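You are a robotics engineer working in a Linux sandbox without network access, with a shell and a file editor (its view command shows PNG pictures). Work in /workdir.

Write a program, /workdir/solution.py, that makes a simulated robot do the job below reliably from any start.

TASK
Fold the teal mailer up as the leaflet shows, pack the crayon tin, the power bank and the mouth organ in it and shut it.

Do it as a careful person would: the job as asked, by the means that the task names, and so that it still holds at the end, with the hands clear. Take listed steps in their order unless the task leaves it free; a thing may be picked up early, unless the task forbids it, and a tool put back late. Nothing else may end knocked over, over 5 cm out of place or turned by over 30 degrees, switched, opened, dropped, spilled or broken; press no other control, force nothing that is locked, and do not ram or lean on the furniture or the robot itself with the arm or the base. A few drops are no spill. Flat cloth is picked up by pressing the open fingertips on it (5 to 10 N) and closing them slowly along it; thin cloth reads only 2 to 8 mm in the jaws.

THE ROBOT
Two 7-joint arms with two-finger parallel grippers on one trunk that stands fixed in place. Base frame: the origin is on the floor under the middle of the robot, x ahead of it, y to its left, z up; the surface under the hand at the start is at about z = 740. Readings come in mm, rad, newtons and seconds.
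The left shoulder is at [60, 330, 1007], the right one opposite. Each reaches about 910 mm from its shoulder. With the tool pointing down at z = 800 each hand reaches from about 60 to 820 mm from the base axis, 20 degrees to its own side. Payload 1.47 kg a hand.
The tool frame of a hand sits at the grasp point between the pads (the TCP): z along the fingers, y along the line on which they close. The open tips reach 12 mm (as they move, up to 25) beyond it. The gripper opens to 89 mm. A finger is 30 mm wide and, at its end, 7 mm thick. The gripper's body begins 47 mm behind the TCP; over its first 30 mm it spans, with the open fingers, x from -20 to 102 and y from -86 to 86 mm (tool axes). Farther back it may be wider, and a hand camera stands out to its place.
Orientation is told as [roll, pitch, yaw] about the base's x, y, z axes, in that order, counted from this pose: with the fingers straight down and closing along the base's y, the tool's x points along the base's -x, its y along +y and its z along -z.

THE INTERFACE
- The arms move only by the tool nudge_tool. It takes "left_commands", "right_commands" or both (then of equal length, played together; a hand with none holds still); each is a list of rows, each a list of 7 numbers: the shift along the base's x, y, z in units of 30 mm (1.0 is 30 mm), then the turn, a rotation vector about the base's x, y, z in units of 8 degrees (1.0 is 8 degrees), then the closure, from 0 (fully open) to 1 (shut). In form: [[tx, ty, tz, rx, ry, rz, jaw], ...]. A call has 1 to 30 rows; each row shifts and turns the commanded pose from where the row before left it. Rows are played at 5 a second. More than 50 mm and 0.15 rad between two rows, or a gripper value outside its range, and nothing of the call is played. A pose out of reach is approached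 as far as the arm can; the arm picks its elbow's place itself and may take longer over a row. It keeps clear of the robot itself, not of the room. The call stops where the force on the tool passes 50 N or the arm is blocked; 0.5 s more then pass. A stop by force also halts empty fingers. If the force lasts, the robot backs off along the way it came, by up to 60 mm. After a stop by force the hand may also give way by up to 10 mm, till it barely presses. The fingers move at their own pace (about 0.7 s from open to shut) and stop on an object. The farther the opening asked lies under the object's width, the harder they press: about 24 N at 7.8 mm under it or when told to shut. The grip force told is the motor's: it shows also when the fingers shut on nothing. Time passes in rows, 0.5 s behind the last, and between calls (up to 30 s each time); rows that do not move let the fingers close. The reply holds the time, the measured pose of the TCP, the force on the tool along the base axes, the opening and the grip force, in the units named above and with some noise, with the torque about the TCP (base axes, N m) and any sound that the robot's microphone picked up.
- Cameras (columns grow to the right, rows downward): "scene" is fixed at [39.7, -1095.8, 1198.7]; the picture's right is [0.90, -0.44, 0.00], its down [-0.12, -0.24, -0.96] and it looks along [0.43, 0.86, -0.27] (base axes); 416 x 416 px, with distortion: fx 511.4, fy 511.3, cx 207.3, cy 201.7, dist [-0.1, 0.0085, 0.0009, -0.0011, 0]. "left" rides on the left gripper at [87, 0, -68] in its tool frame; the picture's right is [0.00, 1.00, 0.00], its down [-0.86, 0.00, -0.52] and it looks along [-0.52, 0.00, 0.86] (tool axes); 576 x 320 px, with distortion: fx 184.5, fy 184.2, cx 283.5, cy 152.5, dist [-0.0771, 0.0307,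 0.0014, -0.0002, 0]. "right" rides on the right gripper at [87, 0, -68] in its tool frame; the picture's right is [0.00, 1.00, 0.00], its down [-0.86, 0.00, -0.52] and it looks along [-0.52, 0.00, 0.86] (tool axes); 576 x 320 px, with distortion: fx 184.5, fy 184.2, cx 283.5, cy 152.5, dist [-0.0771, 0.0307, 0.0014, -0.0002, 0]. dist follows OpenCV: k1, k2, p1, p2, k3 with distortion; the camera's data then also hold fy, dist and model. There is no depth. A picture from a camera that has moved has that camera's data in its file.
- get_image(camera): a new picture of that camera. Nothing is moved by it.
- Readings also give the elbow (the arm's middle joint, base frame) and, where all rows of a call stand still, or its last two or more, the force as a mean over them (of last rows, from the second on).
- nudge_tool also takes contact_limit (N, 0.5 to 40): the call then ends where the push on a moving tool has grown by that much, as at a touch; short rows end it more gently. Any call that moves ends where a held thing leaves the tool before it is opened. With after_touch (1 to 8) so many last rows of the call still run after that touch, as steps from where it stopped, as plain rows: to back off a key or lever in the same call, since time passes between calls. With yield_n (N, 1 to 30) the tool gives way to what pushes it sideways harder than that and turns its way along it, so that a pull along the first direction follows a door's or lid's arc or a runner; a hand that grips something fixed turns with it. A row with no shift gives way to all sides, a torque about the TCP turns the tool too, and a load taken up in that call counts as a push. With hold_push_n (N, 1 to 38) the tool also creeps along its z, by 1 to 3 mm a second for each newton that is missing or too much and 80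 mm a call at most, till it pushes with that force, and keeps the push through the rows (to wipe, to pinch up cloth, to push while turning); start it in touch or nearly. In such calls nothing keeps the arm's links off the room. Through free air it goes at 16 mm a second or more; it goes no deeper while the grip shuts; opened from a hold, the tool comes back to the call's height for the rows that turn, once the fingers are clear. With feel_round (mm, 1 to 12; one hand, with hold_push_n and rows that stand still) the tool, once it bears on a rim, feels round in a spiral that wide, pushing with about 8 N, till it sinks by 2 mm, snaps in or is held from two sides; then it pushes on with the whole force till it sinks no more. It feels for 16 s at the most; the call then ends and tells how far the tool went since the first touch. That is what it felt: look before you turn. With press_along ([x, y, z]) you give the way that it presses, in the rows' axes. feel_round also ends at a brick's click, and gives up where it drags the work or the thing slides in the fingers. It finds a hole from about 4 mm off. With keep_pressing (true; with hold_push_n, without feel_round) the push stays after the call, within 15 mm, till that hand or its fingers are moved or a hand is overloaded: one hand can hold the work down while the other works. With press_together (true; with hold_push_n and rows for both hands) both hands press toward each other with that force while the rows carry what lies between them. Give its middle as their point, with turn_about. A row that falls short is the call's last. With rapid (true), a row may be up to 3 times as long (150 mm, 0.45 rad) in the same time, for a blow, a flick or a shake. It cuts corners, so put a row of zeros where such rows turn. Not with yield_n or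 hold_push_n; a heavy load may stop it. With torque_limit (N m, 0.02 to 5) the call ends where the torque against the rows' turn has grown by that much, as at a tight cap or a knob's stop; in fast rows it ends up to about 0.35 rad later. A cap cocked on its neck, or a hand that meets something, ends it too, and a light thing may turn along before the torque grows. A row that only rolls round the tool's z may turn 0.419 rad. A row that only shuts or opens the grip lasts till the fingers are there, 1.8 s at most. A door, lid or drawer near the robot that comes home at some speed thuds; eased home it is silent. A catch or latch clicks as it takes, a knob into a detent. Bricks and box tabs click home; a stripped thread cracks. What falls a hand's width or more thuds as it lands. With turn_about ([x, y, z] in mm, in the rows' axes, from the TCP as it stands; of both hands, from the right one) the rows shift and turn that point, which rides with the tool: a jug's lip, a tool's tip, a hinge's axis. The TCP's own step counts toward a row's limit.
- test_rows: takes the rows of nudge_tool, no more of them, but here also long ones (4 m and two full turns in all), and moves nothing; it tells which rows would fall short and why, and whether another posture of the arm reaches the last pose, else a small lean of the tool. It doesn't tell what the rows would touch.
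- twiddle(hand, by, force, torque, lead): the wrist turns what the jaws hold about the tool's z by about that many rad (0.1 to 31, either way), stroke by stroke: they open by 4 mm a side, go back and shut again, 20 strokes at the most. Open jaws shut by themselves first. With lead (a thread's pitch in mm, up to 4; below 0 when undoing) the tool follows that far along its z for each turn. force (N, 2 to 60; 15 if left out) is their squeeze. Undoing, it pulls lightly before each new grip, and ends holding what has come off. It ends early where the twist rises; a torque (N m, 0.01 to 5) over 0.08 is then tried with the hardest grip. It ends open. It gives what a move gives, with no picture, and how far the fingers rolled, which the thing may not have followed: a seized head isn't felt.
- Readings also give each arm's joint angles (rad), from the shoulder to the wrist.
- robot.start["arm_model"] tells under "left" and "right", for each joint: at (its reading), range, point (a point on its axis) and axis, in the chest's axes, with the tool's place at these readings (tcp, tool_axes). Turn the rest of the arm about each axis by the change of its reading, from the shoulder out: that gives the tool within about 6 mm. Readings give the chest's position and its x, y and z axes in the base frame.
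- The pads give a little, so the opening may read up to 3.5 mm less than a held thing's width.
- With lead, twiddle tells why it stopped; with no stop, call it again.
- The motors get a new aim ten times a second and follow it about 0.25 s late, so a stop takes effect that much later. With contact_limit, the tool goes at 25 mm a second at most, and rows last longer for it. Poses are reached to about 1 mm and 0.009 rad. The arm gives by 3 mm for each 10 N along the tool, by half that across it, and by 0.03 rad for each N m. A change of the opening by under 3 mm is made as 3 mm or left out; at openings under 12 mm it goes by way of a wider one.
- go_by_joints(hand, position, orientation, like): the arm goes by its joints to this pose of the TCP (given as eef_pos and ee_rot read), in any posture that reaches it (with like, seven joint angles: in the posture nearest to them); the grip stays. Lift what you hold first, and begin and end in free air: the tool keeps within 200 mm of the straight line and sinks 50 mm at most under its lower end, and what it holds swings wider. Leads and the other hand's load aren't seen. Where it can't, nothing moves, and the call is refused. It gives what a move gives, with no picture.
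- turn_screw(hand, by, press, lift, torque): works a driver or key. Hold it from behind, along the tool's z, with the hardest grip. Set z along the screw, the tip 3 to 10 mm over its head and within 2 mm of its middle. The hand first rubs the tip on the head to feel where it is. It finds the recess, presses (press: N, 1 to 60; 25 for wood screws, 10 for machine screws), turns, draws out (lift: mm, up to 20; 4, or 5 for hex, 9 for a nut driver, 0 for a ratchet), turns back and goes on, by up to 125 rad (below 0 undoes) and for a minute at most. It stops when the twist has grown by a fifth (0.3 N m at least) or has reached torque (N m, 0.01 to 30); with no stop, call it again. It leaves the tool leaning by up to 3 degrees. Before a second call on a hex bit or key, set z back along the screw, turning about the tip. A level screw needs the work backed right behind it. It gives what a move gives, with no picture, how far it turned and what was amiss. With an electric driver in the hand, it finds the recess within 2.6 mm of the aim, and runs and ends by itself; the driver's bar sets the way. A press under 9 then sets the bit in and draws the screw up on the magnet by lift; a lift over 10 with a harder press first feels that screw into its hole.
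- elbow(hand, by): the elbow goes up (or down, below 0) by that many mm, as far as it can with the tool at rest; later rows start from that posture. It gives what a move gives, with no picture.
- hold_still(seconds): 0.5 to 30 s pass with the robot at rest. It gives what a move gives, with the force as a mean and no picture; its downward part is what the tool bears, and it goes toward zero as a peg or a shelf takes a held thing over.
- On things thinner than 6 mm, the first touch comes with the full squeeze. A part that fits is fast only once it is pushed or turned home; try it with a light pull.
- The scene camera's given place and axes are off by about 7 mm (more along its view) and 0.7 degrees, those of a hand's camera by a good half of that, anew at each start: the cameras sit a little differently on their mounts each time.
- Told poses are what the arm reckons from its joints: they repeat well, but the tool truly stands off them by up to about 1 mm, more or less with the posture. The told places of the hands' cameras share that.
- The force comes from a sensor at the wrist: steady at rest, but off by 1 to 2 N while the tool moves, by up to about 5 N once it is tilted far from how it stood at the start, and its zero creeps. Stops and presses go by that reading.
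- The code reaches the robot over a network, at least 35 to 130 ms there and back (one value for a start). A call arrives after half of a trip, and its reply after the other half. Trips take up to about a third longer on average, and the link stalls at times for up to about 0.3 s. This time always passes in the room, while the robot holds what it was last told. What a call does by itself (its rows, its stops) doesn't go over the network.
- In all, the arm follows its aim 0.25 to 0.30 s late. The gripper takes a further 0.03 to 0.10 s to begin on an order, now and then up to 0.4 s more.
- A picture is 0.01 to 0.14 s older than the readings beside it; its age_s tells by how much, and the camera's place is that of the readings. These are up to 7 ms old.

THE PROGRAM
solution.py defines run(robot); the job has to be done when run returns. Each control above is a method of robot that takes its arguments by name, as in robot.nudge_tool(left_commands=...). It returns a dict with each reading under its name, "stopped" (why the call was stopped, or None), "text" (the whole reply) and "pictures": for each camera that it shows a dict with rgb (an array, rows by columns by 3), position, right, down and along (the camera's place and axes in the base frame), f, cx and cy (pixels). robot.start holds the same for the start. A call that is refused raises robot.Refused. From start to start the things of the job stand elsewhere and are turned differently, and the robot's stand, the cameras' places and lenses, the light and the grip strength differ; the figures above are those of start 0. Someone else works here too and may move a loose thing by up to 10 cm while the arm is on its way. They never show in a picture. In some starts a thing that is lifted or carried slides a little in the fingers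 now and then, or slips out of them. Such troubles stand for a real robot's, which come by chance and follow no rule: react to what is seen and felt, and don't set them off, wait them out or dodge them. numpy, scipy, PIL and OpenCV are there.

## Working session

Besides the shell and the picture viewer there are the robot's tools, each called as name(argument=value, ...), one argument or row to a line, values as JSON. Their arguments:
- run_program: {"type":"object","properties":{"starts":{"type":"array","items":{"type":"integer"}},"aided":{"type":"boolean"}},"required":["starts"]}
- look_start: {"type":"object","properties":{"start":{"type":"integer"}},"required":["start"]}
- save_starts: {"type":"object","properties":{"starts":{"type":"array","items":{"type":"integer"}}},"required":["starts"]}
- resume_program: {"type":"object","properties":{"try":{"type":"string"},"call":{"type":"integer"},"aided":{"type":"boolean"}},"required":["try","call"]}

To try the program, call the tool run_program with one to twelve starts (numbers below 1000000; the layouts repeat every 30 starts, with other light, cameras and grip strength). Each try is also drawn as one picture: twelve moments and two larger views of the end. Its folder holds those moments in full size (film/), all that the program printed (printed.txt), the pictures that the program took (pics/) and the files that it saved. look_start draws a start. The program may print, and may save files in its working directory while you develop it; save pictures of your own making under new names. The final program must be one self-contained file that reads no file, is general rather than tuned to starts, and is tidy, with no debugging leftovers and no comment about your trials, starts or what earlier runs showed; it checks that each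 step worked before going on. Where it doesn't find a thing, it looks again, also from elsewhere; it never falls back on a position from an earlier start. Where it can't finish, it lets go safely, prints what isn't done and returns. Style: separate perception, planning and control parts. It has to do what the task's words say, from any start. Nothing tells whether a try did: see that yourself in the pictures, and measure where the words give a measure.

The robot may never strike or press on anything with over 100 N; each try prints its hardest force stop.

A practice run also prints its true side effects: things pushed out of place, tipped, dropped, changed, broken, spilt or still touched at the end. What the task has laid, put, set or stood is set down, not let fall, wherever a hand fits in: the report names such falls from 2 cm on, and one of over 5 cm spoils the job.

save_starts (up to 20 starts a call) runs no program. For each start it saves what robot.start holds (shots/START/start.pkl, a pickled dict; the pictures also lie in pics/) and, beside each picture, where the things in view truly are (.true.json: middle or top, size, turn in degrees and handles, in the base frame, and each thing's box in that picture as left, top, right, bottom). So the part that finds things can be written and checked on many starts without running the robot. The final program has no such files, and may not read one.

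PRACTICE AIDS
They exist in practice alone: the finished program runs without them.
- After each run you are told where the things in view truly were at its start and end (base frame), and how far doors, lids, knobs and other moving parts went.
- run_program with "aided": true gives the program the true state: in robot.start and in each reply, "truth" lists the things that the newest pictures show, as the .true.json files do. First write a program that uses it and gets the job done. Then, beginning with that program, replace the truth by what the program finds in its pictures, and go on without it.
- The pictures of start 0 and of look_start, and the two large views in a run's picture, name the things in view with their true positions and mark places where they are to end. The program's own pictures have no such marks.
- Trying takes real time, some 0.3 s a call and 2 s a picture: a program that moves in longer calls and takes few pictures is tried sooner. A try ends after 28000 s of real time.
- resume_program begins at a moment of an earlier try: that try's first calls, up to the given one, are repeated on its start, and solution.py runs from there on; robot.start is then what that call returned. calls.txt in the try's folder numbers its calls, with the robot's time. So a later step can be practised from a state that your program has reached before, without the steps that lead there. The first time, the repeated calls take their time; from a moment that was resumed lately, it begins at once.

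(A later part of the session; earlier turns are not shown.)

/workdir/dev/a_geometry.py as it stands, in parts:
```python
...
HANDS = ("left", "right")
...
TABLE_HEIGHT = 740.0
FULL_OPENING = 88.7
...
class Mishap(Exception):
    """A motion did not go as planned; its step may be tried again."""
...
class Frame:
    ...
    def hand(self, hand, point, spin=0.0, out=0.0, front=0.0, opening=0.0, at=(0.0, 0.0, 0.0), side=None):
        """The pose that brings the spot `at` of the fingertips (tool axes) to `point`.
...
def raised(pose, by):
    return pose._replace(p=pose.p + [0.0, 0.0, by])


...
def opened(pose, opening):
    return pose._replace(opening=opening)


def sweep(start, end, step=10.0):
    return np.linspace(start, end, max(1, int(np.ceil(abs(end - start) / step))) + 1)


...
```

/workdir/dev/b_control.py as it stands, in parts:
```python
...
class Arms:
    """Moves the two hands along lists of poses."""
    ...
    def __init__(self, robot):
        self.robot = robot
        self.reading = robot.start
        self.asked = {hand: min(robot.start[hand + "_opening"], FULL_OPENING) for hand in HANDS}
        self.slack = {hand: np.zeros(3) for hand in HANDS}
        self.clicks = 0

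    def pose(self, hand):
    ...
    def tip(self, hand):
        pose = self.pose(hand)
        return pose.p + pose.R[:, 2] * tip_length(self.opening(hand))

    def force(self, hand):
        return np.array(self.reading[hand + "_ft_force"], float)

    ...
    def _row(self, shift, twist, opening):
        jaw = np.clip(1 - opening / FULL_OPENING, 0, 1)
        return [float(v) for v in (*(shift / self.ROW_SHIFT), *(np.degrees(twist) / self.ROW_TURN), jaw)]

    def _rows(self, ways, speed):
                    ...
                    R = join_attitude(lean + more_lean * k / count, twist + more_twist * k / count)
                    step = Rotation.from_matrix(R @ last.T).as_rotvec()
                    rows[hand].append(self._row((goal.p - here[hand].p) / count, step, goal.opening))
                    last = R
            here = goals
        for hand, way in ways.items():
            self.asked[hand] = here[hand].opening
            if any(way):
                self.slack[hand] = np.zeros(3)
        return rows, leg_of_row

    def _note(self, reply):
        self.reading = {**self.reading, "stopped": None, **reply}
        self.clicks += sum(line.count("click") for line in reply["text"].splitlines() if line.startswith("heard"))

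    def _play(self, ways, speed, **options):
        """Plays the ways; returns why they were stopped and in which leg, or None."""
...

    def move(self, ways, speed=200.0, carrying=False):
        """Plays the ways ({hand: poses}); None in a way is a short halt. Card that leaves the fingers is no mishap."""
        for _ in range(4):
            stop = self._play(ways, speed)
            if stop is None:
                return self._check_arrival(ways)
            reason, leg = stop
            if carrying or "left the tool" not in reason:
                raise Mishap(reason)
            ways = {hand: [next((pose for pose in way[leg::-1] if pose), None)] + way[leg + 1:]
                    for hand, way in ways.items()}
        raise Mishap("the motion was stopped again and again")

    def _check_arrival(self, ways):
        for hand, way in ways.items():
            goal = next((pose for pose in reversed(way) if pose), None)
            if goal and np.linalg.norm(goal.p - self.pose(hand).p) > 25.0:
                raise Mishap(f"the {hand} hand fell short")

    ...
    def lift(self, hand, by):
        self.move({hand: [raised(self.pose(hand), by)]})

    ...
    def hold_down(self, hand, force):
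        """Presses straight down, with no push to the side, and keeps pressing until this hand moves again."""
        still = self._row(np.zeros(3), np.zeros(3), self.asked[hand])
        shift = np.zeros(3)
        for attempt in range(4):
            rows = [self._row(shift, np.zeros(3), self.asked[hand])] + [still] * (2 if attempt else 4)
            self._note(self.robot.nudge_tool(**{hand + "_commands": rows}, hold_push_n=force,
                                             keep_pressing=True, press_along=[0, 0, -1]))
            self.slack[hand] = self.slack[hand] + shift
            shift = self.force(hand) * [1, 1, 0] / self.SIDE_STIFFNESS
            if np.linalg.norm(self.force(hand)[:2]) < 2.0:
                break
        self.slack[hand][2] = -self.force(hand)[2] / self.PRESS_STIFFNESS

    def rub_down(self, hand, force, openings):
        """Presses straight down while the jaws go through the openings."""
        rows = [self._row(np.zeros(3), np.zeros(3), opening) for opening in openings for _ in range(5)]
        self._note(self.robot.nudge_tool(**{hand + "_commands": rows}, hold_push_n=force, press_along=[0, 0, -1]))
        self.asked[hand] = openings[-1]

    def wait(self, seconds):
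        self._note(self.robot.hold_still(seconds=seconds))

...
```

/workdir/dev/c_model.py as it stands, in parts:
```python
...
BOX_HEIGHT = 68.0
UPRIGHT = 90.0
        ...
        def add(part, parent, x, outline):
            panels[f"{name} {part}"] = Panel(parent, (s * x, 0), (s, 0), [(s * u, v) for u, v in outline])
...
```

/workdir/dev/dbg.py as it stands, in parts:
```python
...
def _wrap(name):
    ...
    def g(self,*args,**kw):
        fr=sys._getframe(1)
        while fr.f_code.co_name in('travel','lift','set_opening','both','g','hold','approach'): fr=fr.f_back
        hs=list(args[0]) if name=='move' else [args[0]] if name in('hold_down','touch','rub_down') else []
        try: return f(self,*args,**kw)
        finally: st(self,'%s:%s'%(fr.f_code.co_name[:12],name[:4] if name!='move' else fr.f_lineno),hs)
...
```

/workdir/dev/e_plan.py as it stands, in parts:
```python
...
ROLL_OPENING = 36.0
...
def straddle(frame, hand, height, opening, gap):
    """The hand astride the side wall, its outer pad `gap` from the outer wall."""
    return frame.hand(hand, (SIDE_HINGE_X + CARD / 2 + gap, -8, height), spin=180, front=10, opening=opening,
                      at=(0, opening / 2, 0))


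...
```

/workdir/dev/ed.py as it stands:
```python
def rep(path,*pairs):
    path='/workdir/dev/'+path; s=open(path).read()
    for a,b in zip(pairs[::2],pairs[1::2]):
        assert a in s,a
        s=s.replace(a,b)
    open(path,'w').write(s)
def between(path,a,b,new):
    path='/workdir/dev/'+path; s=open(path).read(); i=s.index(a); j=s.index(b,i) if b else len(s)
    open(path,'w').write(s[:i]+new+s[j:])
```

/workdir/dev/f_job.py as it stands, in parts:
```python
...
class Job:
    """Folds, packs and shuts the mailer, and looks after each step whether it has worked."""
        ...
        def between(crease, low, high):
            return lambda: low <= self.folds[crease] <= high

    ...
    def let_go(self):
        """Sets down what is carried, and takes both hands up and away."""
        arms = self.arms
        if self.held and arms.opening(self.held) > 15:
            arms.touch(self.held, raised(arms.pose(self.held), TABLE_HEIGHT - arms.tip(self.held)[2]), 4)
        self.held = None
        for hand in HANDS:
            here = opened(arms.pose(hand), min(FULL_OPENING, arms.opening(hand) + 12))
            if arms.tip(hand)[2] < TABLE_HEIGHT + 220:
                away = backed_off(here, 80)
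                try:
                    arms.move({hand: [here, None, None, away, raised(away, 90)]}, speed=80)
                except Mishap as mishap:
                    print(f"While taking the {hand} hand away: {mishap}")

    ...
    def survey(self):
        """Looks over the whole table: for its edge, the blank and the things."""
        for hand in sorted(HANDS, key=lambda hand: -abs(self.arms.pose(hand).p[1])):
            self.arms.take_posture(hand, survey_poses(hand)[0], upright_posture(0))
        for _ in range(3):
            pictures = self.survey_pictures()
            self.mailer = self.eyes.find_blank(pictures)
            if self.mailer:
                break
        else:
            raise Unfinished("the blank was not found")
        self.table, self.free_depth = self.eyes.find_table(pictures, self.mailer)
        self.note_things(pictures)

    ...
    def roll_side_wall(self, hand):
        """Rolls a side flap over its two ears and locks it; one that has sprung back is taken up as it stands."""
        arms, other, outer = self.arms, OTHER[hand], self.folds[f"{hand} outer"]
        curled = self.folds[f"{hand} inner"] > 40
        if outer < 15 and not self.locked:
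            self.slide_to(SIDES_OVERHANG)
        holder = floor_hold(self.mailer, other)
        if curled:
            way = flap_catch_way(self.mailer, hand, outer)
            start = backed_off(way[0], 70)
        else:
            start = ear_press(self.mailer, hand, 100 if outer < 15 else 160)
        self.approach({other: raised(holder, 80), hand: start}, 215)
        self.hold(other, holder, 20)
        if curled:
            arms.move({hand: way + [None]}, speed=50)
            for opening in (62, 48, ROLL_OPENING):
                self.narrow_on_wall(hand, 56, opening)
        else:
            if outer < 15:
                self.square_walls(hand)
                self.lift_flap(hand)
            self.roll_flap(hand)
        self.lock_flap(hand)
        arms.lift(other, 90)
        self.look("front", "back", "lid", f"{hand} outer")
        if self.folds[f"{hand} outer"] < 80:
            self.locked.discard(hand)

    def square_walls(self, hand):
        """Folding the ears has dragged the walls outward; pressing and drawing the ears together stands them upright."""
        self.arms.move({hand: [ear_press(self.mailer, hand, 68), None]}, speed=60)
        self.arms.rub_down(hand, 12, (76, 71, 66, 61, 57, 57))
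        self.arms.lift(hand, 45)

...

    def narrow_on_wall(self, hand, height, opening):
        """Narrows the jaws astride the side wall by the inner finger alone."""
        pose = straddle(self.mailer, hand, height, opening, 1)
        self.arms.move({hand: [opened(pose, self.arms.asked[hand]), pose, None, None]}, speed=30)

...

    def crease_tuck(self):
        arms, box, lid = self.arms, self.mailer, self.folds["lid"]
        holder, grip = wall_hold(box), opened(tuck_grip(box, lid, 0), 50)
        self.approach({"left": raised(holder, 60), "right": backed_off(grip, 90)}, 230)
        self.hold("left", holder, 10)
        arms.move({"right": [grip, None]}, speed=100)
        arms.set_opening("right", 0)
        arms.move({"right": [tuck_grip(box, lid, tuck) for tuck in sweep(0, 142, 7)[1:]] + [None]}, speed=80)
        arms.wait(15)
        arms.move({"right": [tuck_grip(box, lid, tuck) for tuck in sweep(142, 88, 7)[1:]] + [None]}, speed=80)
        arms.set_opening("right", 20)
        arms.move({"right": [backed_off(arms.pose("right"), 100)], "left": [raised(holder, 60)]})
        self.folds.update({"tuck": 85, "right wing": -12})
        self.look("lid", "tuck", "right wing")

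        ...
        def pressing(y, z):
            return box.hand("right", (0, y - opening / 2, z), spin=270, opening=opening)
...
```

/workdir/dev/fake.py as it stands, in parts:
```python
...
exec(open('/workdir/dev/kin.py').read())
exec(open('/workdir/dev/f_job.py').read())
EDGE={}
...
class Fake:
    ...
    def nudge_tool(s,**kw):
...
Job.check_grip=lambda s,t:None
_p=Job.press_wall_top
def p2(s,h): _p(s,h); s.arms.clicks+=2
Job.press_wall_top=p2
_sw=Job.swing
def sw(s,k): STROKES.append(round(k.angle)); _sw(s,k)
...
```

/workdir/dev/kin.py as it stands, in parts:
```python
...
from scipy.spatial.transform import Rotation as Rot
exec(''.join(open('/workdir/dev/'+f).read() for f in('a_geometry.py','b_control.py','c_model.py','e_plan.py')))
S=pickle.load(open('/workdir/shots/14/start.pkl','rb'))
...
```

```bash
cd /workdir; awk '/roll the right/{p=1} p' runs/038_start24/log.txt | cut -c1-190; for s in 9 3 17; do echo "##### $s"; grep "rub_\|lock_flap\|narrow\|press_wall\|==== .*roll\|SEE near" runs/038_start$s/log.txt | cut -c1-150; done
```

```text
==== #183 roll the right side wall over and lock it bW=83 fW=85 LbE=90 LfE=90 Lid=-39 RbE=91 RfE=90
#184 455s slide_to:1364 l(-201,76,9) r(200,77,8) M(0,0,1)y0 t0 
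INPLACE True 29 0
#187 456s slide_to:1365 l(-200,78,0) r(201,77,-0) 
#188 459s slide_to:1366 l(-199,18,-0) r(200,1,1) M(-3,-58,2)y-3 t0 
#189 461s slide_to:1368 l(-199,24,61) r(201,4,61) M(-3,-58,1)y-3 t0 
#190 465s look:1182 l(-129,59,239) r(129,59,240) M(0,0,1)y0 t0 Lid=-41
SEE 0.5,0.3,0.2
#193 468s roll_side_wa:1490 l(-41,3,88) r(91,0,100) o77 M(-1,0,1)y-0 t0 
INPLACE True 118 1
#196 470s roll_side_wa:1491 l(-41,3,13) 
#197 471s roll_side_wa:1491 l(-41,4,7) 
#199 474s roll_side_wa:hold l(-41,4,6) F(1,-2,18) 
#200 476s square_walls:1509 r(92,0,68) o77 
#201 478s square_walls:rub_ r(91,2,62) F(2,0,4) o72 bW=87 fW=90 RbE=93 STOP stopped in row 7 (right hand): the held thing left the tool; the comma
#202 479s square_walls:1511 r(91,2,102) o58 bW=90 RbE=91
#203 483s lift_flap:1518 r(200,-46,43) 
#204 485s lift_flap:1519 r(178,-46,-5) 
#205 488s lift_flap:1520 r(168,-46,61) RiW=8 RoW=17 RWt=9
#206 492s lift_flap:1521 r(21,-46,133) F(2,1,2) RiW=14 RWt=24
#207 496s lift_flap:wait 
#208 499s lift_flap:1524 r(257,-47,97) RiW=1
#209 501s roll_flap:1529 r(206,-9,54) o36 RoW=49 RWt=11
#210 506s roll_flap:1530 r(80,-7,67) o36 RiW=10 RoW=90 RWt=86
#211 508s lock_flap:1547 r(78,-8,32) o36 RiW=46 RWt=99
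#212 510s narrow_on_wa:1535 r(83,-9,32) o26 RiW=59
#213 511s lock_flap:1550 r(84,-8,32) F(2,0,2) o20 M(-2,0,2)y-0 t0 RiW=70 RWt=93 STOP stopped in row 2 (left hand): the force on the tool passed its limit a
#214 515s let_go:1143 l(-60,7,183) o12 M(-4,0,2)y1 t0 bW=86 RiW=75 RWt=90
#215 518s let_go:1143 r(84,-23,201) o31 M(-28,-78,-651)y3 t84  SOUND heard: thud
#216 523s look:1182 l(-129,59,241) r(129,57,240) M(-31,-74,-651)y-2 t85 
SEE none
#220 536s survey_pictu:1166 l(-197,127,269) r(205,125,269) M(-34,-76,-637)y-13 t92 
#223 540s survey_pictu:1166 l(-256,207,270) r(264,205,270) M(-34,-77,-636)y-13 t92 
#226 544s survey_pictu:1166 l(-195,216,251) r(204,215,250) M(-34,-77,-635)y-14 t93 
#229 549s survey_pictu:1166 l(-195,207,250) r(204,204,250) 
SEE none
END bW=86 fW=90 LbE=90 LfE=90 Lid=-41 RbE=90 RfE=90 RiW=75 RoW=89 RWt=90
##### 9
==== #191 roll the right side wall over and lock it bW=82 fW=85 LbE=90 LfE=90 Lid=-37 RbE=90 RfE=90
#209 493s square_walls:rub_ r(91,0,61) F(1,0,5) o72 bW=88 fW=91 STOP stopped in row 7 (right hand): the held thing left the tool; the comma
#219 524s lock_flap:1547 r(79,-8,32) o36 RiW=46 RWt=99
#220 525s narrow_on_wa:1535 r(83,-8,31) o26 RiW=58
#221 528s lock_flap:1550 r(90,-8,36) F(0,-1,-4) o10 M(0,0,2)y0 t0 bW=87 RiW=109 RWt=71
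#222 530s lock_flap:1555 r(90,-7,35) F(7,-9,17) o10 M(0,0,1)y0 t0 
#223 532s lock_flap:1556 r(90,-8,36) o40 RiW=102 RWt=77
#224 534s lock_flap:1557 r(89,-8,99) o40 
#225 536s press_wall_t:1567 r(87,-3,76) 
#226 537s press_wall_t:1570 r(87,-1,70) F(1,0,3) RiW=98 RWt=81 SOUND heard: click, click
#227 538s press_wall_t:1570 r(86,-1,70) F(1,-3,10) 
#228 540s press_wall_t:1570 r(86,-1,68) F(3,-5,21) RiW=86 RWt=94
#229 541s press_wall_t:1571 r(89,-4,100) 
==== #233 roll the left side wall over and lock it bW=88 fW=90 LbE=90 LfE=90 Lid=-39 RbE=90 RfE=90 RiW=86 RoW=90 RWt=93
#242 562s square_walls:rub_ l(-90,3,63) F(0,-1,3) o71 bW=90 LbE=94 STOP stopped in row 10 (left hand): the held thing left the tool; the comma
#252 593s lock_flap:1547 l(-80,-8,33) o36 LiW=47 LWt=99
#253 595s narrow_on_wa:1535 l(-83,-8,30) F(2,-1,-0) o26 LiW=58
#254 598s lock_flap:1550 l(-90,-8,36) F(-1,-1,-5) o9 M(0,-1,2)y-0 t1 LiW=110 LWt=71
#255 600s lock_flap:1555 l(-90,-8,34) F(-10,-8,16) o10 M(0,-1,1)y-0 t0 
#256 602s lock_flap:1556 l(-90,-8,35) o40 LiW=103 LWt=76
#257 604s lock_flap:1557 l(-88,-9,99) o40 
#258 606s press_wall_t:1567 l(-87,-2,76) 
#259 607s press_wall_t:1570 l(-87,-1,71) LiW=99 LWt=81 SOUND heard: click, click
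#260 608s press_wall_t:1570 l(-87,-1,70) F(0,-1,9) 
#261 610s press_wall_t:1570 l(-86,-1,69) F(-2,-4,21) LiW=86 LWt=94
#262 611s press_wall_t:1571 l(-89,-5,99) 
SEE near crayon tin -3,1,-6 1.12 0.33
SEE near crayon tin 0,0,-8 1.29 0.25
SEE near power bank -6,0,-6 1.59 0.30
SEE near power bank 2,0,-8 1.66 0.25
SEE near mouth organ 1,0,-5 0.53 0.34
SEE near mouth organ -1,-1,-9 0.71 0.33
##### 3
==== #183 roll the right side wall over and lock it bW=85 fW=84 LbE=90 LfE=90 Lid=-40 RbE=91 RfE=92
#201 458s square_walls:rub_ r(90,6,60) F(1,0,4) o59 bW=90 fW=91 RbE=95 STOP stopped in row 17 (right hand): the held thing left the tool; the comm
#211 490s lock_flap:1547 r(79,-8,32) o36 RiW=45 RWt=99
#212 491s narrow_on_wa:1535 r(83,-8,31) o26 RiW=58
#213 494s lock_flap:1550 r(91,-9,36) F(2,0,-4) o10 M(1,-1,3)y0 t1 RfE=90 RiW=110 RWt=70
#214 496s lock_flap:1555 r(91,-8,34) F(12,-9,16) o10 M(1,0,1)y0 t0 
#215 498s lock_flap:1556 r(90,-8,35) o40 RiW=103 RWt=77
#216 500s lock_flap:1557 r(87,-7,99) o40 
#217 501s press_wall_t:1567 r(87,-2,76) 
#218 502s press_wall_t:1570 r(87,-2,70) RiW=98 RWt=81 SOUND heard: click, click
#219 503s press_wall_t:1570 r(86,-1,69) F(-2,0,7) 
#220 504s press_wall_t:1570 r(85,-1,68) F(-3,-2,16) 
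#221 506s press_wall_t:1571 r(90,-5,101) 
==== #225 roll the left side wall over and lock it bW=90 fW=90 LbE=90 LfE=90 Lid=-42 RbE=90 RfE=90 RiW=97 RoW=90 RWt=82
#234 528s square_walls:rub_ l(-89,3,63) o66 LbE=92 STOP stopped in row 15 (left hand): the held thing left the tool; the comma
#244 558s lock_flap:1547 l(-79,-7,32) F(1,2,2) o36 LiW=47 LWt=99
#245 560s narrow_on_wa:1535 l(-83,-10,30) o26 LiW=61
#246 562s lock_flap:1550 l(-89,-9,35) F(5,2,-7) o9 M(1,1,2)y0 t0 LiW=110 LWt=70
#247 564s lock_flap:1555 l(-89,-7,33) F(-4,-8,12) o10 M(1,2,1)y-1 t0 
#248 566s lock_flap:1555 l(-89,-7,32) F(-11,-14,34) o10 LiW=101 LWt=80 SOUND heard: click, click
#249 569s lock_flap:1556 l(-90,-7,33) o40 
#250 570s lock_flap:1557 l(-89,-7,91) o40 
#251 572s press_wall_t:1567 l(-86,-2,77) 
#252 573s press_wall_t:1570 l(-87,-2,69) F(-1,0,3) 
#253 574s press_wall_t:1570 l(-86,-2,69) F(0,-1,8) 
#254 575s press_wall_t:1570 l(-86,-2,68) F(-2,-4,19) LiW=90 LWt=90
#255 578s press_wall_t:1571 l(-90,-3,101) 
SEE near crayon tin 1,1,-7 1.09 0.36
SEE near crayon tin 0,2,-8 1.34 0.31
SEE near power bank -1,1,-7 1.74 0.32
SEE near power bank 1,1,-8 1.65 0.28
SEE near mouth organ 1,0,-8 0.58 0.43
SEE near mouth organ 0,1,-9 0.57 0.33
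##### 17
==== #170 roll the right side wall over and lock it bW=84 fW=85 LbE=89 LfE=92 Lid=-39 RbE=89 RfE=90
#189 445s square_walls:rub_ r(90,1,62) F(2,-4,13) o58 bW=91 fW=92 RbE=91
#200 477s lock_flap:1547 r(78,-8,32) o36 M(1,0,1)y-0 t0 RiW=45 RWt=99
#201 479s narrow_on_wa:1535 r(84,-9,32) o26 RiW=60
#202 481s lock_flap:1550 r(90,-8,35) F(2,-1,-3) o9 M(1,0,2)y-0 t0 RiW=110 RWt=70
#203 483s lock_flap:1555 r(90,-7,35) F(11,-7,15) o10 M(1,1,1)y-0 t0 
#204 485s lock_flap:1555 r(90,-6,32) F(17,-11,31) o10 RiW=100 RWt=80 SOUND heard: click, click
#205 488s lock_flap:1556 r(90,-7,33) o40 M(0,1,1)y-0 t0 
#206 489s lock_flap:1557 r(86,-9,88) o40 
#207 491s press_wall_t:1567 r(87,-2,76) 
#208 492s press_wall_t:1570 r(87,-1,70) M(1,1,1)y-0 t0 
#209 493s press_wall_t:1570 r(86,-1,70) F(1,-1,9) 
#210 494s press_wall_t:1570 r(86,-1,68) F(3,-3,18) M(0,1,1)y-0 t0 RiW=90 RWt=90
#211 496s press_wall_t:1571 r(88,-3,100) M(1,1,1)y-0 t0 
==== #215 roll the left side wall over and lock it bW=90 fW=91 LbE=89 LfE=92 Lid=-41 RbE=90 RfE=90 RiW=90 RoW=90 RWt=89
#224 520s square_walls:rub_ l(-91,1,62) F(1,-3,12) o58 LbE=91
#235 551s lock_flap:1547 l(-79,-7,32) F(2,1,2) o36 LiW=47 LWt=99
#236 552s narrow_on_wa:1535 l(-82,-9,31) F(3,0,-0) o26 LiW=57
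#237 555s lock_flap:1550 l(-90,-8,36) F(1,1,-5) o9 M(-1,2,2)y-1 t1 LfE=90 LiW=110 LWt=70
#238 557s lock_flap:1555 l(-90,-8,34) F(-5,-7,12) o9 M(-1,2,1)y-1 t0 
#239 559s lock_flap:1555 l(-90,-7,32) F(-12,-12,29) o10 M(0,3,1)y-1 t0 LiW=101 LWt=80 SOUND heard: click, click
#240 562s lock_flap:1556 l(-90,-7,33) o40 
#241 564s lock_flap:1557 l(-87,-8,90) o40 
#242 566s press_wall_t:1567 l(-86,-1,76) 
#243 567s press_wall_t:1570 l(-88,-2,70) 
#244 568s press_wall_t:1570 l(-86,-2,69) F(-1,-2,10) 
#245 569s press_wall_t:1570 l(-86,-2,68) F(-3,-5,19) LiW=88 LWt=93
#246 571s press_wall_t:1571 l(-89,-2,101) 
SEE near crayon tin -2,0,-5 0.97 0.33
SEE near crayon tin 0,0,-8 1.26 0.29
SEE near power bank -3,0,-6 1.66 0.32
SEE near power bank 0,1,-8 1.74 0.28
SEE near mouth organ 0,0,-8 0.49 0.40
SEE near mouth organ -1,-1,-9 0.65 0.34
```

```bash
cd /workdir && cat > /tmp/e3.py <<'E'
exec(open('/workdir/dev/ed.py').read())
between('b_control.py','    def rub_down(','    def wait(','''    def press(self, hand, force, opening, seconds=1.0):
        """Presses straight down for a moment, the jaws going to `opening`."""
        rows = [self._row(np.zeros(3), np.zeros(3), opening)] * round(seconds * self.ROWS_PER_SECOND)
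        self._note(self.robot.nudge_tool(**{hand + "_commands": rows}, hold_push_n=force, press_along=[0, 0, -1]))
        self.asked[hand] = opening

''')
rep('b_control.py','''        self.clicks = 0
''','''        self.pressing = {}
        self.clicks = 0
''','''                self.slack[hand] = np.zeros(3)
''','''                self.slack[hand] = np.zeros(3)
                self.pressing.pop(hand, None)
''','''        self.slack[hand][2] = -self.force(hand)[2] / self.PRESS_STIFFNESS
''','''        self.slack[hand][2] = -self.force(hand)[2] / self.PRESS_STIFFNESS
        self.pressing[hand] = force
''')
between('b_control.py','    def move(','            ways = {hand: [next(','''    def move(self, ways, speed=200.0, carrying=False):
        """Plays the ways ({hand: poses}); None in a way is a short halt.

        Card that leaves the fingers is no mishap, nor is a single jolt under a hand that holds the work down.
        """
        for attempt in range(4):
            stop = self._play(ways, speed)
            if stop is None:
                return self._check_arrival(ways)
            reason, leg = stop
            jolted = next((hand for hand in self.pressing if f"({hand} hand): the force" in reason), None)
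            if jolted and not attempt:
                self.hold_down(jolted, self.pressing[jolted])
            elif carrying or "left the tool" not in reason:
                raise Mishap(reason)
''')
rep('f_job.py','''        """Sets down what is carried, and takes both hands up and away."""''','''        """Sets down what is carried and takes both hands up and away, last the one that holds the mailer down."""''',
'''        for hand in HANDS:
            here = opened(arms.pose(hand), min(FULL_OPENING, arms.opening(hand) + 12))
''','''        for hand in sorted(HANDS, key=arms.pressing.__contains__):
            here = opened(arms.pose(hand), min(FULL_OPENING, arms.opening(hand) + (30 if arms.opening(hand) > 1.5 else 0)))
''','''        self.arms.rub_down(hand, 12, (76, 71, 66, 61, 57, 57))
''','''        for opening in (76, 70, 64, 58):
            self.arms.press(hand, 12, opening)
''','''            arms.move({hand: way + [None]}, speed=50)
            for opening in (62, 48, ROLL_OPENING):
                self.narrow_on_wall(hand, 56, opening)
''','''            arms.move({hand: way + [None]}, speed=50)
            self.narrow_on_wall(hand, [(56, opening) for opening in sweep(80, ROLL_OPENING, 6)[1:]])
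''','''        self.lock_flap(hand)
''','''        arms.hold_down(other, 8)
        self.lock_flap(hand)
''')
between('f_job.py','    def narrow_on_wall(','    def crease_tuck(','''    def narrow_on_wall(self, hand, stations):
        """Narrows the jaws astride the side wall by the inner finger alone; stations are (height, opening)."""
        way, last = [], self.arms.asked[hand]
        for height, opening in stations:
            pose = straddle(self.mailer, hand, height, max(opening, 10), 1)
            way += [opened(pose, last), opened(pose, opening)]
            last = opening
        self.arms.move({hand: way + [None, None]}, speed=15)

    def lock_flap(self, hand):
        """Squeezes the inner wall against the ears and presses it down until its tabs click into the floor.

        The tabs scrape over the floor on their way in, so the hand rises while it squeezes.
        """
        arms, box, clicks = self.arms, self.mailer, self.arms.clicks
        try:
            for _ in range(3):
                arms.move({hand: [straddle(box, hand, max(32, min(56, arms.tip(hand)[2] - TABLE_HEIGHT)), ROLL_OPENING, 2.3),
                                  straddle(box, hand, 32, ROLL_OPENING, 2.3), None]}, speed=25)
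                self.narrow_on_wall(hand, [(32, 32), (32, 28), (32, 24), (33, 20), (34.5, 16), (36, 12), (36.5, 0)])
                if arms.opening(hand) < 14:
                    break
            arms.move({hand: [raised(arms.pose(hand), -2), None, opened(raised(arms.pose(hand), -2), 40), None, None]})
            arms.move({hand: [raised(arms.pose(hand), 70)]}, speed=60)
            top = box.hand(hand, (87, -2, BOX_HEIGHT + 5), spin=180, front=5)
            arms.move({hand: [raised(top, 25), None, None, top, None]}, speed=100)
            arms.press(hand, 22, 0, seconds=2.4)
            arms.lift(hand, 45)
        finally:
            self.folds.update({f"{hand} {part}": UPRIGHT for part in ("outer", "top", "inner")})
            if arms.clicks > clicks:
                self.locked.add(hand)

''')
rep('f_job.py','''                arms.move({hand: [straddle(box, hand, max(32, min(56, arms.tip(hand)[2] - TABLE_HEIGHT)), ROLL_OPENING, 2.3),
                                  straddle(box, hand, 32, ROLL_OPENING, 2.3), None]}, speed=25)
''','''                arms.move({hand: [straddle(box, hand, 32, ROLL_OPENING, 2.3), None]}, speed=25)
''','''            for _ in range(3):
                arms.move({hand: [straddle(box, hand, 32''','''            arms.move({hand: [straddle(box, hand, 56, ROLL_OPENING, 2.3)]}, speed=25)
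            for _ in range(3):
                arms.move({hand: [straddle(box, hand, 32''')
rep('dbg.py',"'touch','rub_down')","'touch','press')")
between('fake.py','_p=Job.press_wall_top','_sw=Job.swing','''_p=Arms.press
def p2(s,*a,**k): _p(s,*a,**k); s.clicks+=2
Arms.press=p2
''')
E
python3 /tmp/e3.py && ./mk dev/stub.py && timeout 500 python3 dev/fake.py flat 14 && for s in 9 3 17; do echo "##### $s"; grep "False\|none\|STOP\| J[-0-9]" runs/038_start$s/log.txt | grep -v "set_down\|rub_" | cut -c1-150; done; awk '/push the box/{p=1} p' runs/038_start17/log.txt | cut -c1-150
```

```text
14 edge 285.5 yaw -20 [20] sim 98s real 1s 
##### 9
#110 246s fold_front_w:1433 l(-58,20,43) r(62,-142,30) J-47,-27,96,157,-40,-2,-86 
#115 253s fold_front_w:1436 r(62,-122,-20) F(1,-4,1) J-67,-41,114,153,-39,-14,-82 M(1,3,1)y0 t0 
#116 259s fold_front_w:1438 r(61,-35,40) F(1,-2,3) J-114,-20,147,126,14,33,-157 fW=131
#117 260s fold_front_w:1438 r(61,-28,32) F(2,-6,11) J-115,-22,148,125,16,32,-158 fW=143 LfE=-15 RfE=-15
#118 261s fold_front_w:1438 r(61,-26,28) F(3,-7,14) J-116,-23,149,124,17,32,-159 fW=148 LfE=-30 RfE=-30
#120 285s fold_front_w:1441 r(64,-93,98) J-83,6,122,144,-42,28,-106 fW=90 LfE=-23 RfE=-23
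#123 297s look:1182 l(-130,61,242) r(131,56,242) J-115,-18,123,100,32,70,89 
#282 652s pack:1301 r(160,4,28) o50 J-36,35,60,123,-43,46,-129 tin(511,-157,772)y180 t0 
#283 654s pack:1303 r(0,4,83) o50 J-12,41,59,103,-40,60,-118 tin(510,3,827)y-180 t0 
#298 691s pack:1301 r(160,5,28) o45 J-33,32,56,123,-38,44,-132 bank(512,-157,772)y180 t0 
#299 694s pack:1303 r(0,4,82) o45 J-9,38,55,103,-36,58,-120 bank(511,3,826)y180 t0 
INPLACE False 108 166
#345 801s crease_wings:1600 l(-175,122,140) F(-2,1,3) o51 r(177,122,137) F(1,-3,0) o50 J-37,67,53,69,16,85,-65 M(-1,-1,1)y-0 t0 
#348 803s crease_wings:1601 l(-117,99,112) F(-2,1,2) o51 r(116,98,112) F(1,-3,0) o50 J-36,65,54,81,17,74,-67 
#349 805s crease_wings:1602 l(-115,98,111) F(-1,-1,2) o3 r(115,99,112) o3 J-36,66,54,80,17,75,-67 Lid=-42 RWg=-0
#354 822s crease_wings:1607 l(-130,92,120) F(-2,2,3) o38 r(130,93,120) F(2,-4,1) o38 J-51,67,55,103,45,60,-91 
#355 825s crease_wings:1608 l(-51,90,123) F(-3,1,3) o31 r(50,90,122) F(3,-3,1) o29 J-44,68,59,105,50,51,-94 M(-1,-1,2)y-0 t0 LWg=138 RWg=140
#356 827s crease_wings:1609 l(-50,96,118) F(-3,2,2) o14 r(50,95,118) F(2,-4,1) o14 J-43,69,58,103,49,52,-93 M(-1,-1,1)y-0 t0 LWg=160 RWg=160
#358 843s crease_wings:1611 l(-160,91,121) F(-2,2,2) o34 r(160,91,122) F(2,-4,1) o34 J-53,66,54,102,43,64,-90 M(-1,-3,1)y-1 t0 LWg=96 RWg=96
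##### 3
#100 213s fold_front_w:1433 l(-58,20,44) r(63,-143,31) J-26,-28,81,167,-38,-2,-85 
#105 220s fold_front_w:1436 r(62,-122,-21) F(1,-5,-0) J-54,-42,107,162,-37,-18,-80 
#106 225s fold_front_w:1438 r(62,-35,40) F(1,-2,3) J-21,17,55,136,-30,34,-124 fW=131
#107 226s fold_front_w:1438 r(62,-30,31) F(2,-5,10) J-19,19,52,135,-34,33,-123 fW=142 LfE=-15 RfE=-15
#108 228s fold_front_w:1438 r(61,-27,27) F(2,-7,14) J-18,20,51,134,-35,33,-121 fW=148 LfE=-29 RfE=-29
#113 264s look:1182 l(-129,62,241) r(129,53,242) J-43,1,59,114,15,62,99 
#117 270s fold_front_e:1449 l(-41,2,87) r(93,-106,87) J-32,-19,67,145,25,45,56 M(1,-1,1)y-0 t0 
#125 278s fold_front_e:1451 r(93,-105,7) J-78,-14,116,148,27,29,55 
#127 285s fold_front_e:1452 r(67,-26,7) J-119,-19,153,132,16,32,-132 fW=86 RfE=154
#129 300s fold_front_e:1455 r(119,-31,77) J-95,-5,122,136,7,41,-51 RfE=92
#130 302s fold_front_e:1456 r(170,-49,151) J-106,18,129,138,-17,55,3 l(-42,2,95) M(0,-3,1)y1 t0 
#131 307s look:1182 l(-129,63,240) r(130,53,240) J-110,-3,125,113,19,63,96 
#143 326s fold_back_ea:1469 r(95,25,13) J-46,43,55,131,38,28,-36 bW=91 RbE=91
#144 328s fold_back_ea:1470 r(62,25,12) J-41,44,56,130,39,24,-34 bW=85 RbE=153
#146 341s fold_back_ea:1473 r(171,30,64) J-57,32,56,130,36,43,-35 RbE=91
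#148 347s look:1182 l(-130,63,240) r(130,52,241) J-83,-19,90,112,36,71,84 
INPLACE False 105 155
##### 17
#131 306s fold_back_ea:1470 r(62,24,12) J-30,48,50,119,36,26,-28 bW=85 RbE=149
#133 320s fold_back_ea:1473 r(173,30,64) J-45,38,50,120,34,42,-30 bW=83 RbE=89
INPLACE False 105 86
==== #250 push the box onto the table bW=91 fW=91 LbE=90 LfE=90 LiW=88 LoW=90 LWt=92 Lid=-41 RbE=90 RfE=90 RiW=90 RoW=90 RWt=89
#251 582s push_back:1377 l(-69,-87,102) r(70,-88,102) M(0,0,1)y-0 t0 
INPLACE True 12 0
#254 584s push_back:1378 l(-70,-88,7) r(70,-88,7) 
#255 586s push_back:1379 l(-70,-24,7) r(70,-25,7) M(0,49,1)y-0 t0 
#256 588s push_back:1380 l(-71,-39,107) r(71,-39,108) 
#257 592s look:1182 l(-129,57,240) r(129,57,239) M(0,0,1)y-0 t0 
SEE 0.1,0.1,-0.3 Lid=-43(-42)
==== #259 pack the crayon tin bW=91 fW=91 LbE=90 LfE=90 LiW=88 LoW=90 LWt=92 Lid=-42 RbE=90 RfE=90 RiW=90 RoW=90 RWt=89
#260 599s pick:1223 l(-220,57,240) r(427,79,92) M(0,0,1)y0 t0 
SEE crayon tin 0,0,0 1.24 0.37
#262 601s pick:1231 r(427,79,35) o72 
#263 603s pick:touc r(427,80,9) o72 
#264 605s pick:1235 r(427,80,5) o50 
#265 606s pick:1237 r(427,81,29) o50 tin(584,-408,772)y-107 t0 
#266 611s pack:1301 r(160,3,27) o50 tin(507,-142,771)y0 t0 
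#267 614s pack:1303 r(1,4,81) o50 tin(508,17,825)y-1 t1 
#268 618s set_down:touc r(0,3,8) o50 tin(507,18,751)y0 t0  STOP stopped in row 16 (right hand): the force on the tool changed by as mu
#269 619s set_down:1257 r(0,3,10) o60 
#270 620s set_down:1259 r(0,3,100) o60 
SEE near crayon tin -2,0,-5 0.97 0.33
#273 631s look:1182 l(-131,58,240) r(130,60,241) 
SEE -0.4,-0.1,-0.2
SEE near crayon tin 0,0,-8 1.26 0.29
==== #275 pack the power bank bW=90 fW=91 LbE=90 LfE=90 LiW=88 LoW=90 LWt=92 Lid=-42 RbE=90 RfE=90 RiW=90 RoW=90 RWt=89
#277 640s pick:1223 l(-220,58,240) r(503,188,92) 
SEE power bank 1,0,0 1.58 0.35
#279 643s pick:1231 r(502,188,36) o67 
#280 645s pick:touc r(502,188,8) o67 
#281 646s pick:1235 r(502,188,4) o45 
#282 648s pick:1237 r(502,188,28) o45 bank(693,-485,772)y112 t0 
#283 653s pack:1301 r(161,5,28) o45 bank(511,-142,772)y179 t0 
#284 656s pack:1303 r(0,3,81) o45 bank(510,18,825)y180 t0 
#285 659s set_down:touc r(0,4,23) o45 bank(510,19,767)y180 t0  STOP stopped in row 14 (right hand): the force on the tool changed by as mu
#286 660s set_down:1257 r(1,4,25) o55 
#287 661s set_down:1259 r(1,4,115) o55 
SEE near power bank -3,0,-6 1.66 0.32
#290 672s look:1182 l(-130,58,240) r(130,60,242) 
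SEE -0.6,-0.2,-0.2
SEE near power bank 0,1,-8 1.74 0.28
==== #292 pack the mouth organ bW=90 fW=91 LbE=90 LfE=90 LiW=88 LoW=90 LWt=92 Lid=-42 RbE=90 RfE=90 RiW=90 RoW=90 RWt=89
#293 676s pick:1223 l(-386,60,91) r(220,59,239) M(1,0,1)y0 t0 
SEE mouth organ -3,-1,-0 0.42 0.41
#295 678s pick:1231 l(-383,58,34) o49 
#296 680s pick:touc l(-383,59,7) o49 
#297 682s pick:1235 l(-383,59,5) o27 
#298 683s pick:1237 l(-384,58,28) o27 organ(566,402,772)y10 t0 
#299 688s pack:1301 l(-160,4,27) o27 organ(509,181,772)y90 t0 
#300 690s pack:1303 l(1,4,83) o27 organ(509,20,827)y89 t0 
#301 693s set_down:touc l(1,4,40) o27 organ(509,20,784)y90 t0  STOP stopped in row 10 (left hand): the force on the tool changed by as muc
#302 694s set_down:1257 l(1,4,41) o37 
#303 696s set_down:1259 l(0,3,130) o37 
SEE near mouth organ 0,0,-8 0.49 0.40
#305 698s look:1182 l(-130,58,240) r(130,58,240) 
SEE -0.5,-0.1,-0.2
SEE near mouth organ -1,-1,-9 0.65 0.34
==== #307 fold the tuck flap bW=90 fW=91 LbE=90 LfE=90 LiW=88 LoW=90 LWt=92 Lid=-42 RbE=90 RfE=90 RiW=90 RoW=90 RWt=89
#308 704s crease_tuck:1576 l(-88,-10,133) r(155,161,179) o50 M(0,0,1)y0 t0 
INPLACE False 105 86
#311 709s look:1182 l(-129,57,240) r(130,58,240) 
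SEE -0.1,-0.1,-0.2
#314 714s crease_tuck:1576 l(-89,-10,131) r(154,161,178) o50 
#315 715s crease_tuck:1577 l(-89,-10,77) 
#316 716s crease_tuck:1577 l(-89,-10,72) 
#318 719s crease_tuck:hold l(-88,-10,71) F(0,-1,10) 
#319 721s crease_tuck:1578 r(64,161,178) o50 
#320 722s crease_tuck:1579 r(63,160,178) o3 
#321 727s crease_tuck:1580 r(63,89,140) F(1,0,3) o3 RWg=-24 Tk=142
#322 743s crease_tuck:wait 
#323 745s crease_tuck:1582 r(63,101,176) o3 Lid=-44 RWg=-12 Tk=89
#324 746s crease_tuck:1583 r(62,101,176) o20 Tk=85
#325 748s crease_tuck:1584 r(161,102,176) o20 l(-89,-10,133) 
#326 754s look:1182 l(-129,58,240) r(130,57,240) 
SEE -0.5,0.4,-0.3 Lid=-45(-44) Tk=86(85) RWg=-12(-12)
==== #328 fold the wings bW=90 fW=91 LbE=90 LfE=90 LiW=88 LoW=90 LWt=92 Lid=-44 RbE=90 RfE=90 RiW=90 RWg=-12 RoW=90 RWt=89 Tk=85
#329 761s crease_wings:1600 l(-176,125,136) o50 r(177,124,135) o50 
INPLACE True 447 2
#332 763s crease_wings:1601 l(-117,101,109) o50 r(116,101,110) o50 
#333 764s crease_wings:1602 l(-116,100,110) o3 r(116,100,110) o3 RWg=-0
#334 769s crease_wings:1603 l(-80,77,135) F(3,1,-0) o3 r(81,77,134) o3 M(0,-1,1)y0 t0 LWg=92 RWg=93
#335 774s crease_wings:wait 
#336 776s crease_wings:1605 l(-101,81,131) o3 r(101,81,130) o3 LWg=56 Lid=-46 RWg=56
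#337 778s crease_wings:1606 l(-101,80,129) o20 r(101,80,130) o20 LWg=53 RWg=53
#338 781s crease_wings:1607 l(-130,95,119) o38 r(129,96,119) o38 
#339 784s crease_wings:1608 l(-51,92,121) o30 r(50,92,121) o31 M(0,1,1)y0 t0 LWg=138 RWg=137
#341 787s crease_wings:1609 l(-50,97,116) o16 r(50,98,116) o15 M(0,0,1)y0 t0 LWg=157 RWg=158
#342 800s crease_wings:wait 
#343 803s crease_wings:1611 l(-160,94,121) o34 r(160,93,119) o34 M(0,1,1)y0 t0 LWg=94 RWg=90
#344 809s look:1182 l(-129,56,240) r(128,59,240) 
SEE -0.0,0.4,-0.2 Lid=-48(-47) Tk=85(85) LWg=96(94) RWg=96(90)
==== #346 shut the lid bW=90 fW=91 LbE=90 LfE=90 LiW=88 LWg=94 LoW=90 LWt=92 Lid=-47 RbE=90 RfE=90 RiW=90 RWg=90 RoW=90 RWt=89 Tk=85
#347 815s shut_lid:1625 l(-87,-10,133) r(0,111,212) M(0,0,1)y0 t0 
INPLACE True 193 1
#350 816s shut_lid:1626 l(-89,-10,78) 
#351 817s shut_lid:1626 l(-88,-10,72) 
#353 820s shut_lid:hold l(-87,-10,71) F(0,-1,11) 
#354 822s shut_lid:1627 r(1,110,133) 
#355 827s shut_lid:1628 r(0,-35,108) F(0,1,3) Lid=46
#356 829s shut_lid:1630 r(1,-30,107) F(0,2,2) o80 
#357 831s shut_lid:1630 r(0,-25,108) F(0,3,1) o71 Tk=88
#358 833s shut_lid:1630 r(0,-19,107) F(0,2,1) o59 Tk=99
#359 835s shut_lid:1630 r(0,-14,103) F(-1,2,2) o52 Lid=48 Tk=115
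#360 837s shut_lid:1632 r(0,-16,98) F(0,0,5) o54 Lid=53
#361 838s shut_lid:1632 r(0,-15,93) F(0,-1,6) o60 Lid=56
#362 839s shut_lid:1632 r(0,-14,84) F(-1,0,6) o69 Lid=62 Tk=112
#364 844s shut_lid:1637 r(-1,-62,74) o67 M(0,-1,1)y0 t0 Lid=84 Tk=95
#365 845s shut_lid:1640 r(1,-65,70) o67 Lid=87 Tk=92
#366 846s shut_lid:1640 r(0,-65,68) F(1,0,2) o67 
#367 847s shut_lid:1640 r(-1,-65,67) o67 Lid=90 Tk=90
#368 858s shut_lid:wait M(0,0,1)y0 t0 
#369 861s shut_lid:1642 r(0,-65,138) o67 l(-89,-10,134) Lid=79 Tk=99
#370 866s look:1182 l(-129,57,240) r(130,57,241) 
SEE 0.4,-1.0,-0.1 Lid=79(79) Tk=81(99)
#373 872s shut_lid:1625 l(-88,-10,132) r(-1,-18,194) M(0,1,1)y0 t0 
INPLACE True 253 8
#376 874s shut_lid:1626 l(-88,-10,78) 
#377 875s shut_lid:1626 l(-89,-11,72) F(1,0,3) 
#379 878s shut_lid:hold l(-88,-10,71) F(0,-2,11) 
#380 879s shut_lid:1627 r(0,-19,114) 
#381 880s shut_lid:1628 r(0,-35,108) 
#382 882s shut_lid:1630 r(0,-30,107) o80 
#383 884s shut_lid:1630 r(0,-25,107) o70 
#384 886s shut_lid:1630 r(1,-19,107) o58 
#385 888s shut_lid:1630 r(0,-15,102) o52 
#386 889s shut_lid:1632 r(0,-16,98) o55 
#387 890s shut_lid:1632 r(0,-15,92) o58 
#388 891s shut_lid:1632 r(-1,-15,84) o67 Lid=81
#389 895s shut_lid:1637 r(0,-63,74) o67 Lid=85 Tk=94
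#390 896s shut_lid:1640 r(0,-65,70) F(0,1,2) o67 Lid=87 Tk=92
#391 897s shut_lid:1640 r(0,-66,68) F(0,1,3) o67 
#392 898s shut_lid:1640 r(0,-65,66) o67 Lid=90 Tk=89
#393 909s shut_lid:wait 
#394 912s shut_lid:1642 r(0,-66,140) o67 l(-88,-11,135) 
#395 918s look:1182 l(-130,59,239) r(130,58,240) 
SEE 0.2,-0.8,-0.2 Lid=89(90) Tk=90(90)
END bW=91 fW=89 LbE=90 LfE=90 LiW=88 LWg=94 LoW=90 LWt=92 Lid=90 RbE=90 RfE=90 RiW=90 RWg=90 RoW=90 RWt=89 Tk=90
```

View /workdir/runs/038_start17/film.png

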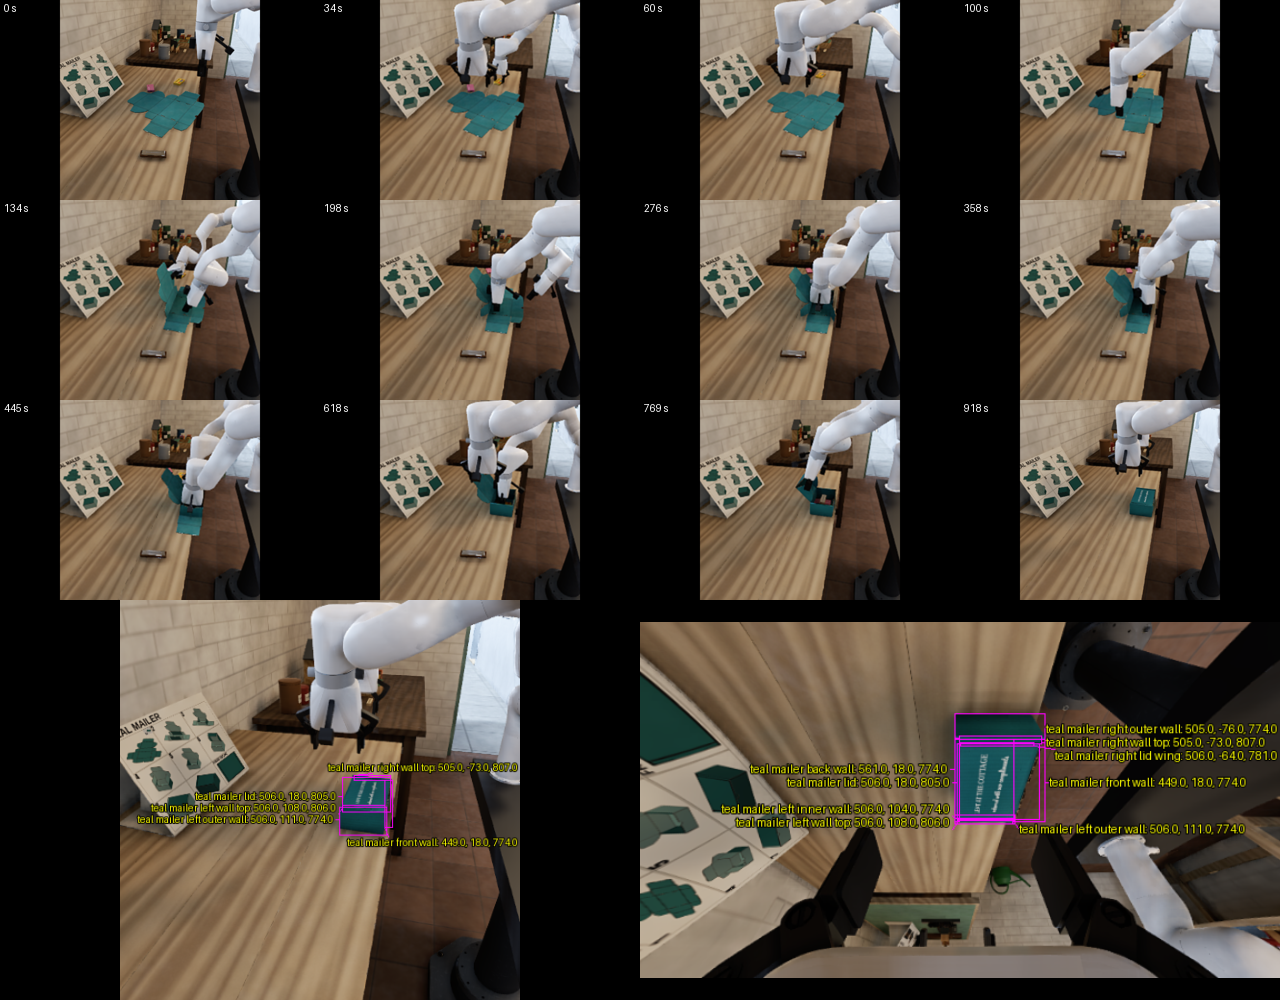

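```bash
cd /workdir && for r in 038_start9 038_start3 037_start22 034_start29; do echo "## $r"; awk '/==== .*shut the lid/{p=1} p' runs/$r/log.txt | tail -9 | cut -c1-150; done; ls runs/038_start17; grep -c . runs/038_start17/calls.txt; tail -32 runs/038_start17/calls.txt | cut -c1-200 | head -12
```

```text
## 038_start9
#379 885s shut_lid:1637 r(0,-63,74) o66 Lid=84 Tk=95
#380 886s shut_lid:1640 r(0,-65,70) F(1,1,2) o66 Lid=88 Tk=92
#381 887s shut_lid:1640 r(0,-65,68) o66 
#382 888s shut_lid:1640 r(0,-66,66) o66 Lid=91 Tk=89
#383 898s shut_lid:wait 
#384 902s shut_lid:1642 r(0,-65,139) o65 l(-89,-11,134) 
#385 907s look:1182 l(-130,56,239) r(131,61,240) 
SEE 0.9,0.3,-0.6 Lid=89(90) Tk=90(89)
END bW=90 fW=89 LbE=90 LfE=90 LiW=86 LWg=95 LoW=90 LWt=93 Lid=90 RbE=90 RfE=90 RiW=86 RWg=95 RoW=90 RWt=93 Tk=89
## 038_start3
#373 848s shut_lid:1637 r(0,-64,75) o67 Lid=84 Tk=95
#374 849s shut_lid:1640 r(0,-64,71) F(0,2,2) o67 Lid=86 Tk=93
#375 850s shut_lid:1640 r(0,-65,68) F(0,2,2) o67 Lid=89 Tk=91
#376 852s shut_lid:1640 r(1,-66,65) o66 Lid=91 Tk=89
#377 863s shut_lid:wait 
#378 866s shut_lid:1642 r(0,-66,139) o66 l(-88,-10,133) 
#379 871s look:1182 l(-129,59,241) r(130,59,240) 
SEE -0.7,0.1,-0.5 Lid=89(91) Tk=90(89)
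END bW=91 fW=89 LbE=90 LfE=90 LiW=89 LWg=97 LoW=90 LWt=90 Lid=91 RbE=90 RfE=90 RiW=97 RWg=96 RoW=90 RWt=82 Tk=89
## 037_start22
#433 935s shut_lid:1532 r(0,-64,74) o67 Lid=85 Tk=94
#434 936s shut_lid:1535 r(0,-64,71) F(1,1,2) o67 Lid=88 Tk=92
#435 937s shut_lid:1535 r(0,-65,68) o67 Lid=89 Tk=90
#436 938s shut_lid:1535 r(0,-66,66) o67 
#437 949s shut_lid:wait 
#438 952s shut_lid:1537 r(0,-65,139) o67 l(-88,-11,136) F(-1,2,3) 
#439 957s look:1143 l(-130,54,239) r(131,61,240) 
SEE -0.4,1.2,0.4 Lid=89(90) Tk=90(90)
END bW=91 fW=89 LbE=90 LfE=90 LiW=86 LWg=95 LoW=90 LWt=94 Lid=90 RbE=90 RfE=90 RiW=86 RWg=95 RoW=90 RWt=94 Tk=90
## 034_start29
#361 809s shut_lid:1479 r(1,-64,72) o67 Lid=86 Tk=94
#362 810s shut_lid:1482 r(0,-65,71) o67 
#363 811s shut_lid:1482 r(0,-65,69) F(1,0,3) o67 Lid=88 Tk=91
#364 812s shut_lid:1482 r(0,-66,66) F(0,1,3) o67 Lid=90 Tk=90
#365 822s shut_lid:wait 
#366 826s shut_lid:1484 r(0,-66,139) o66 l(-89,-10,131) 
#367 830s look:1112 l(-130,58,240) r(130,58,239) 
SEE 0.7,-4.0,-0.0 Lid=124(90) Tk=90(89)
END bW=90 fW=89 LbE=90 LfE=90 LiW=90 LWg=93 LoW=90 LWt=90 Lid=90 RbE=90 RfE=90 RiW=88 RWg=91 RoW=90 RWt=92 Tk=89
calls.txt
film
film.png
log.txt
pics
pictures.pkl
printed.txt
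solution.py
state105.pkl
state121.pkl
state138.pkl
state14.pkl
state154.pkl
state170.pkl
state215.pkl
state250.pkl
state259.pkl
state275.pkl
state292.pkl
state307.pkl
state328.pkl
state346.pkl
state57.pkl
state84.pkl
397
366 846.0 s nudge_tool
367 847.0 s nudge_tool
368 857.7 s hold_still
369 860.9 s nudge_tool
370 866.5 s nudge_tool
371 866.7 s get_image
372 866.8 s get_image
373 872.1 s nudge_tool
374 872.2 s get_image
375 872.4 s get_image
376 873.6 s nudge_tool
377 874.7 s nudge_tool
```

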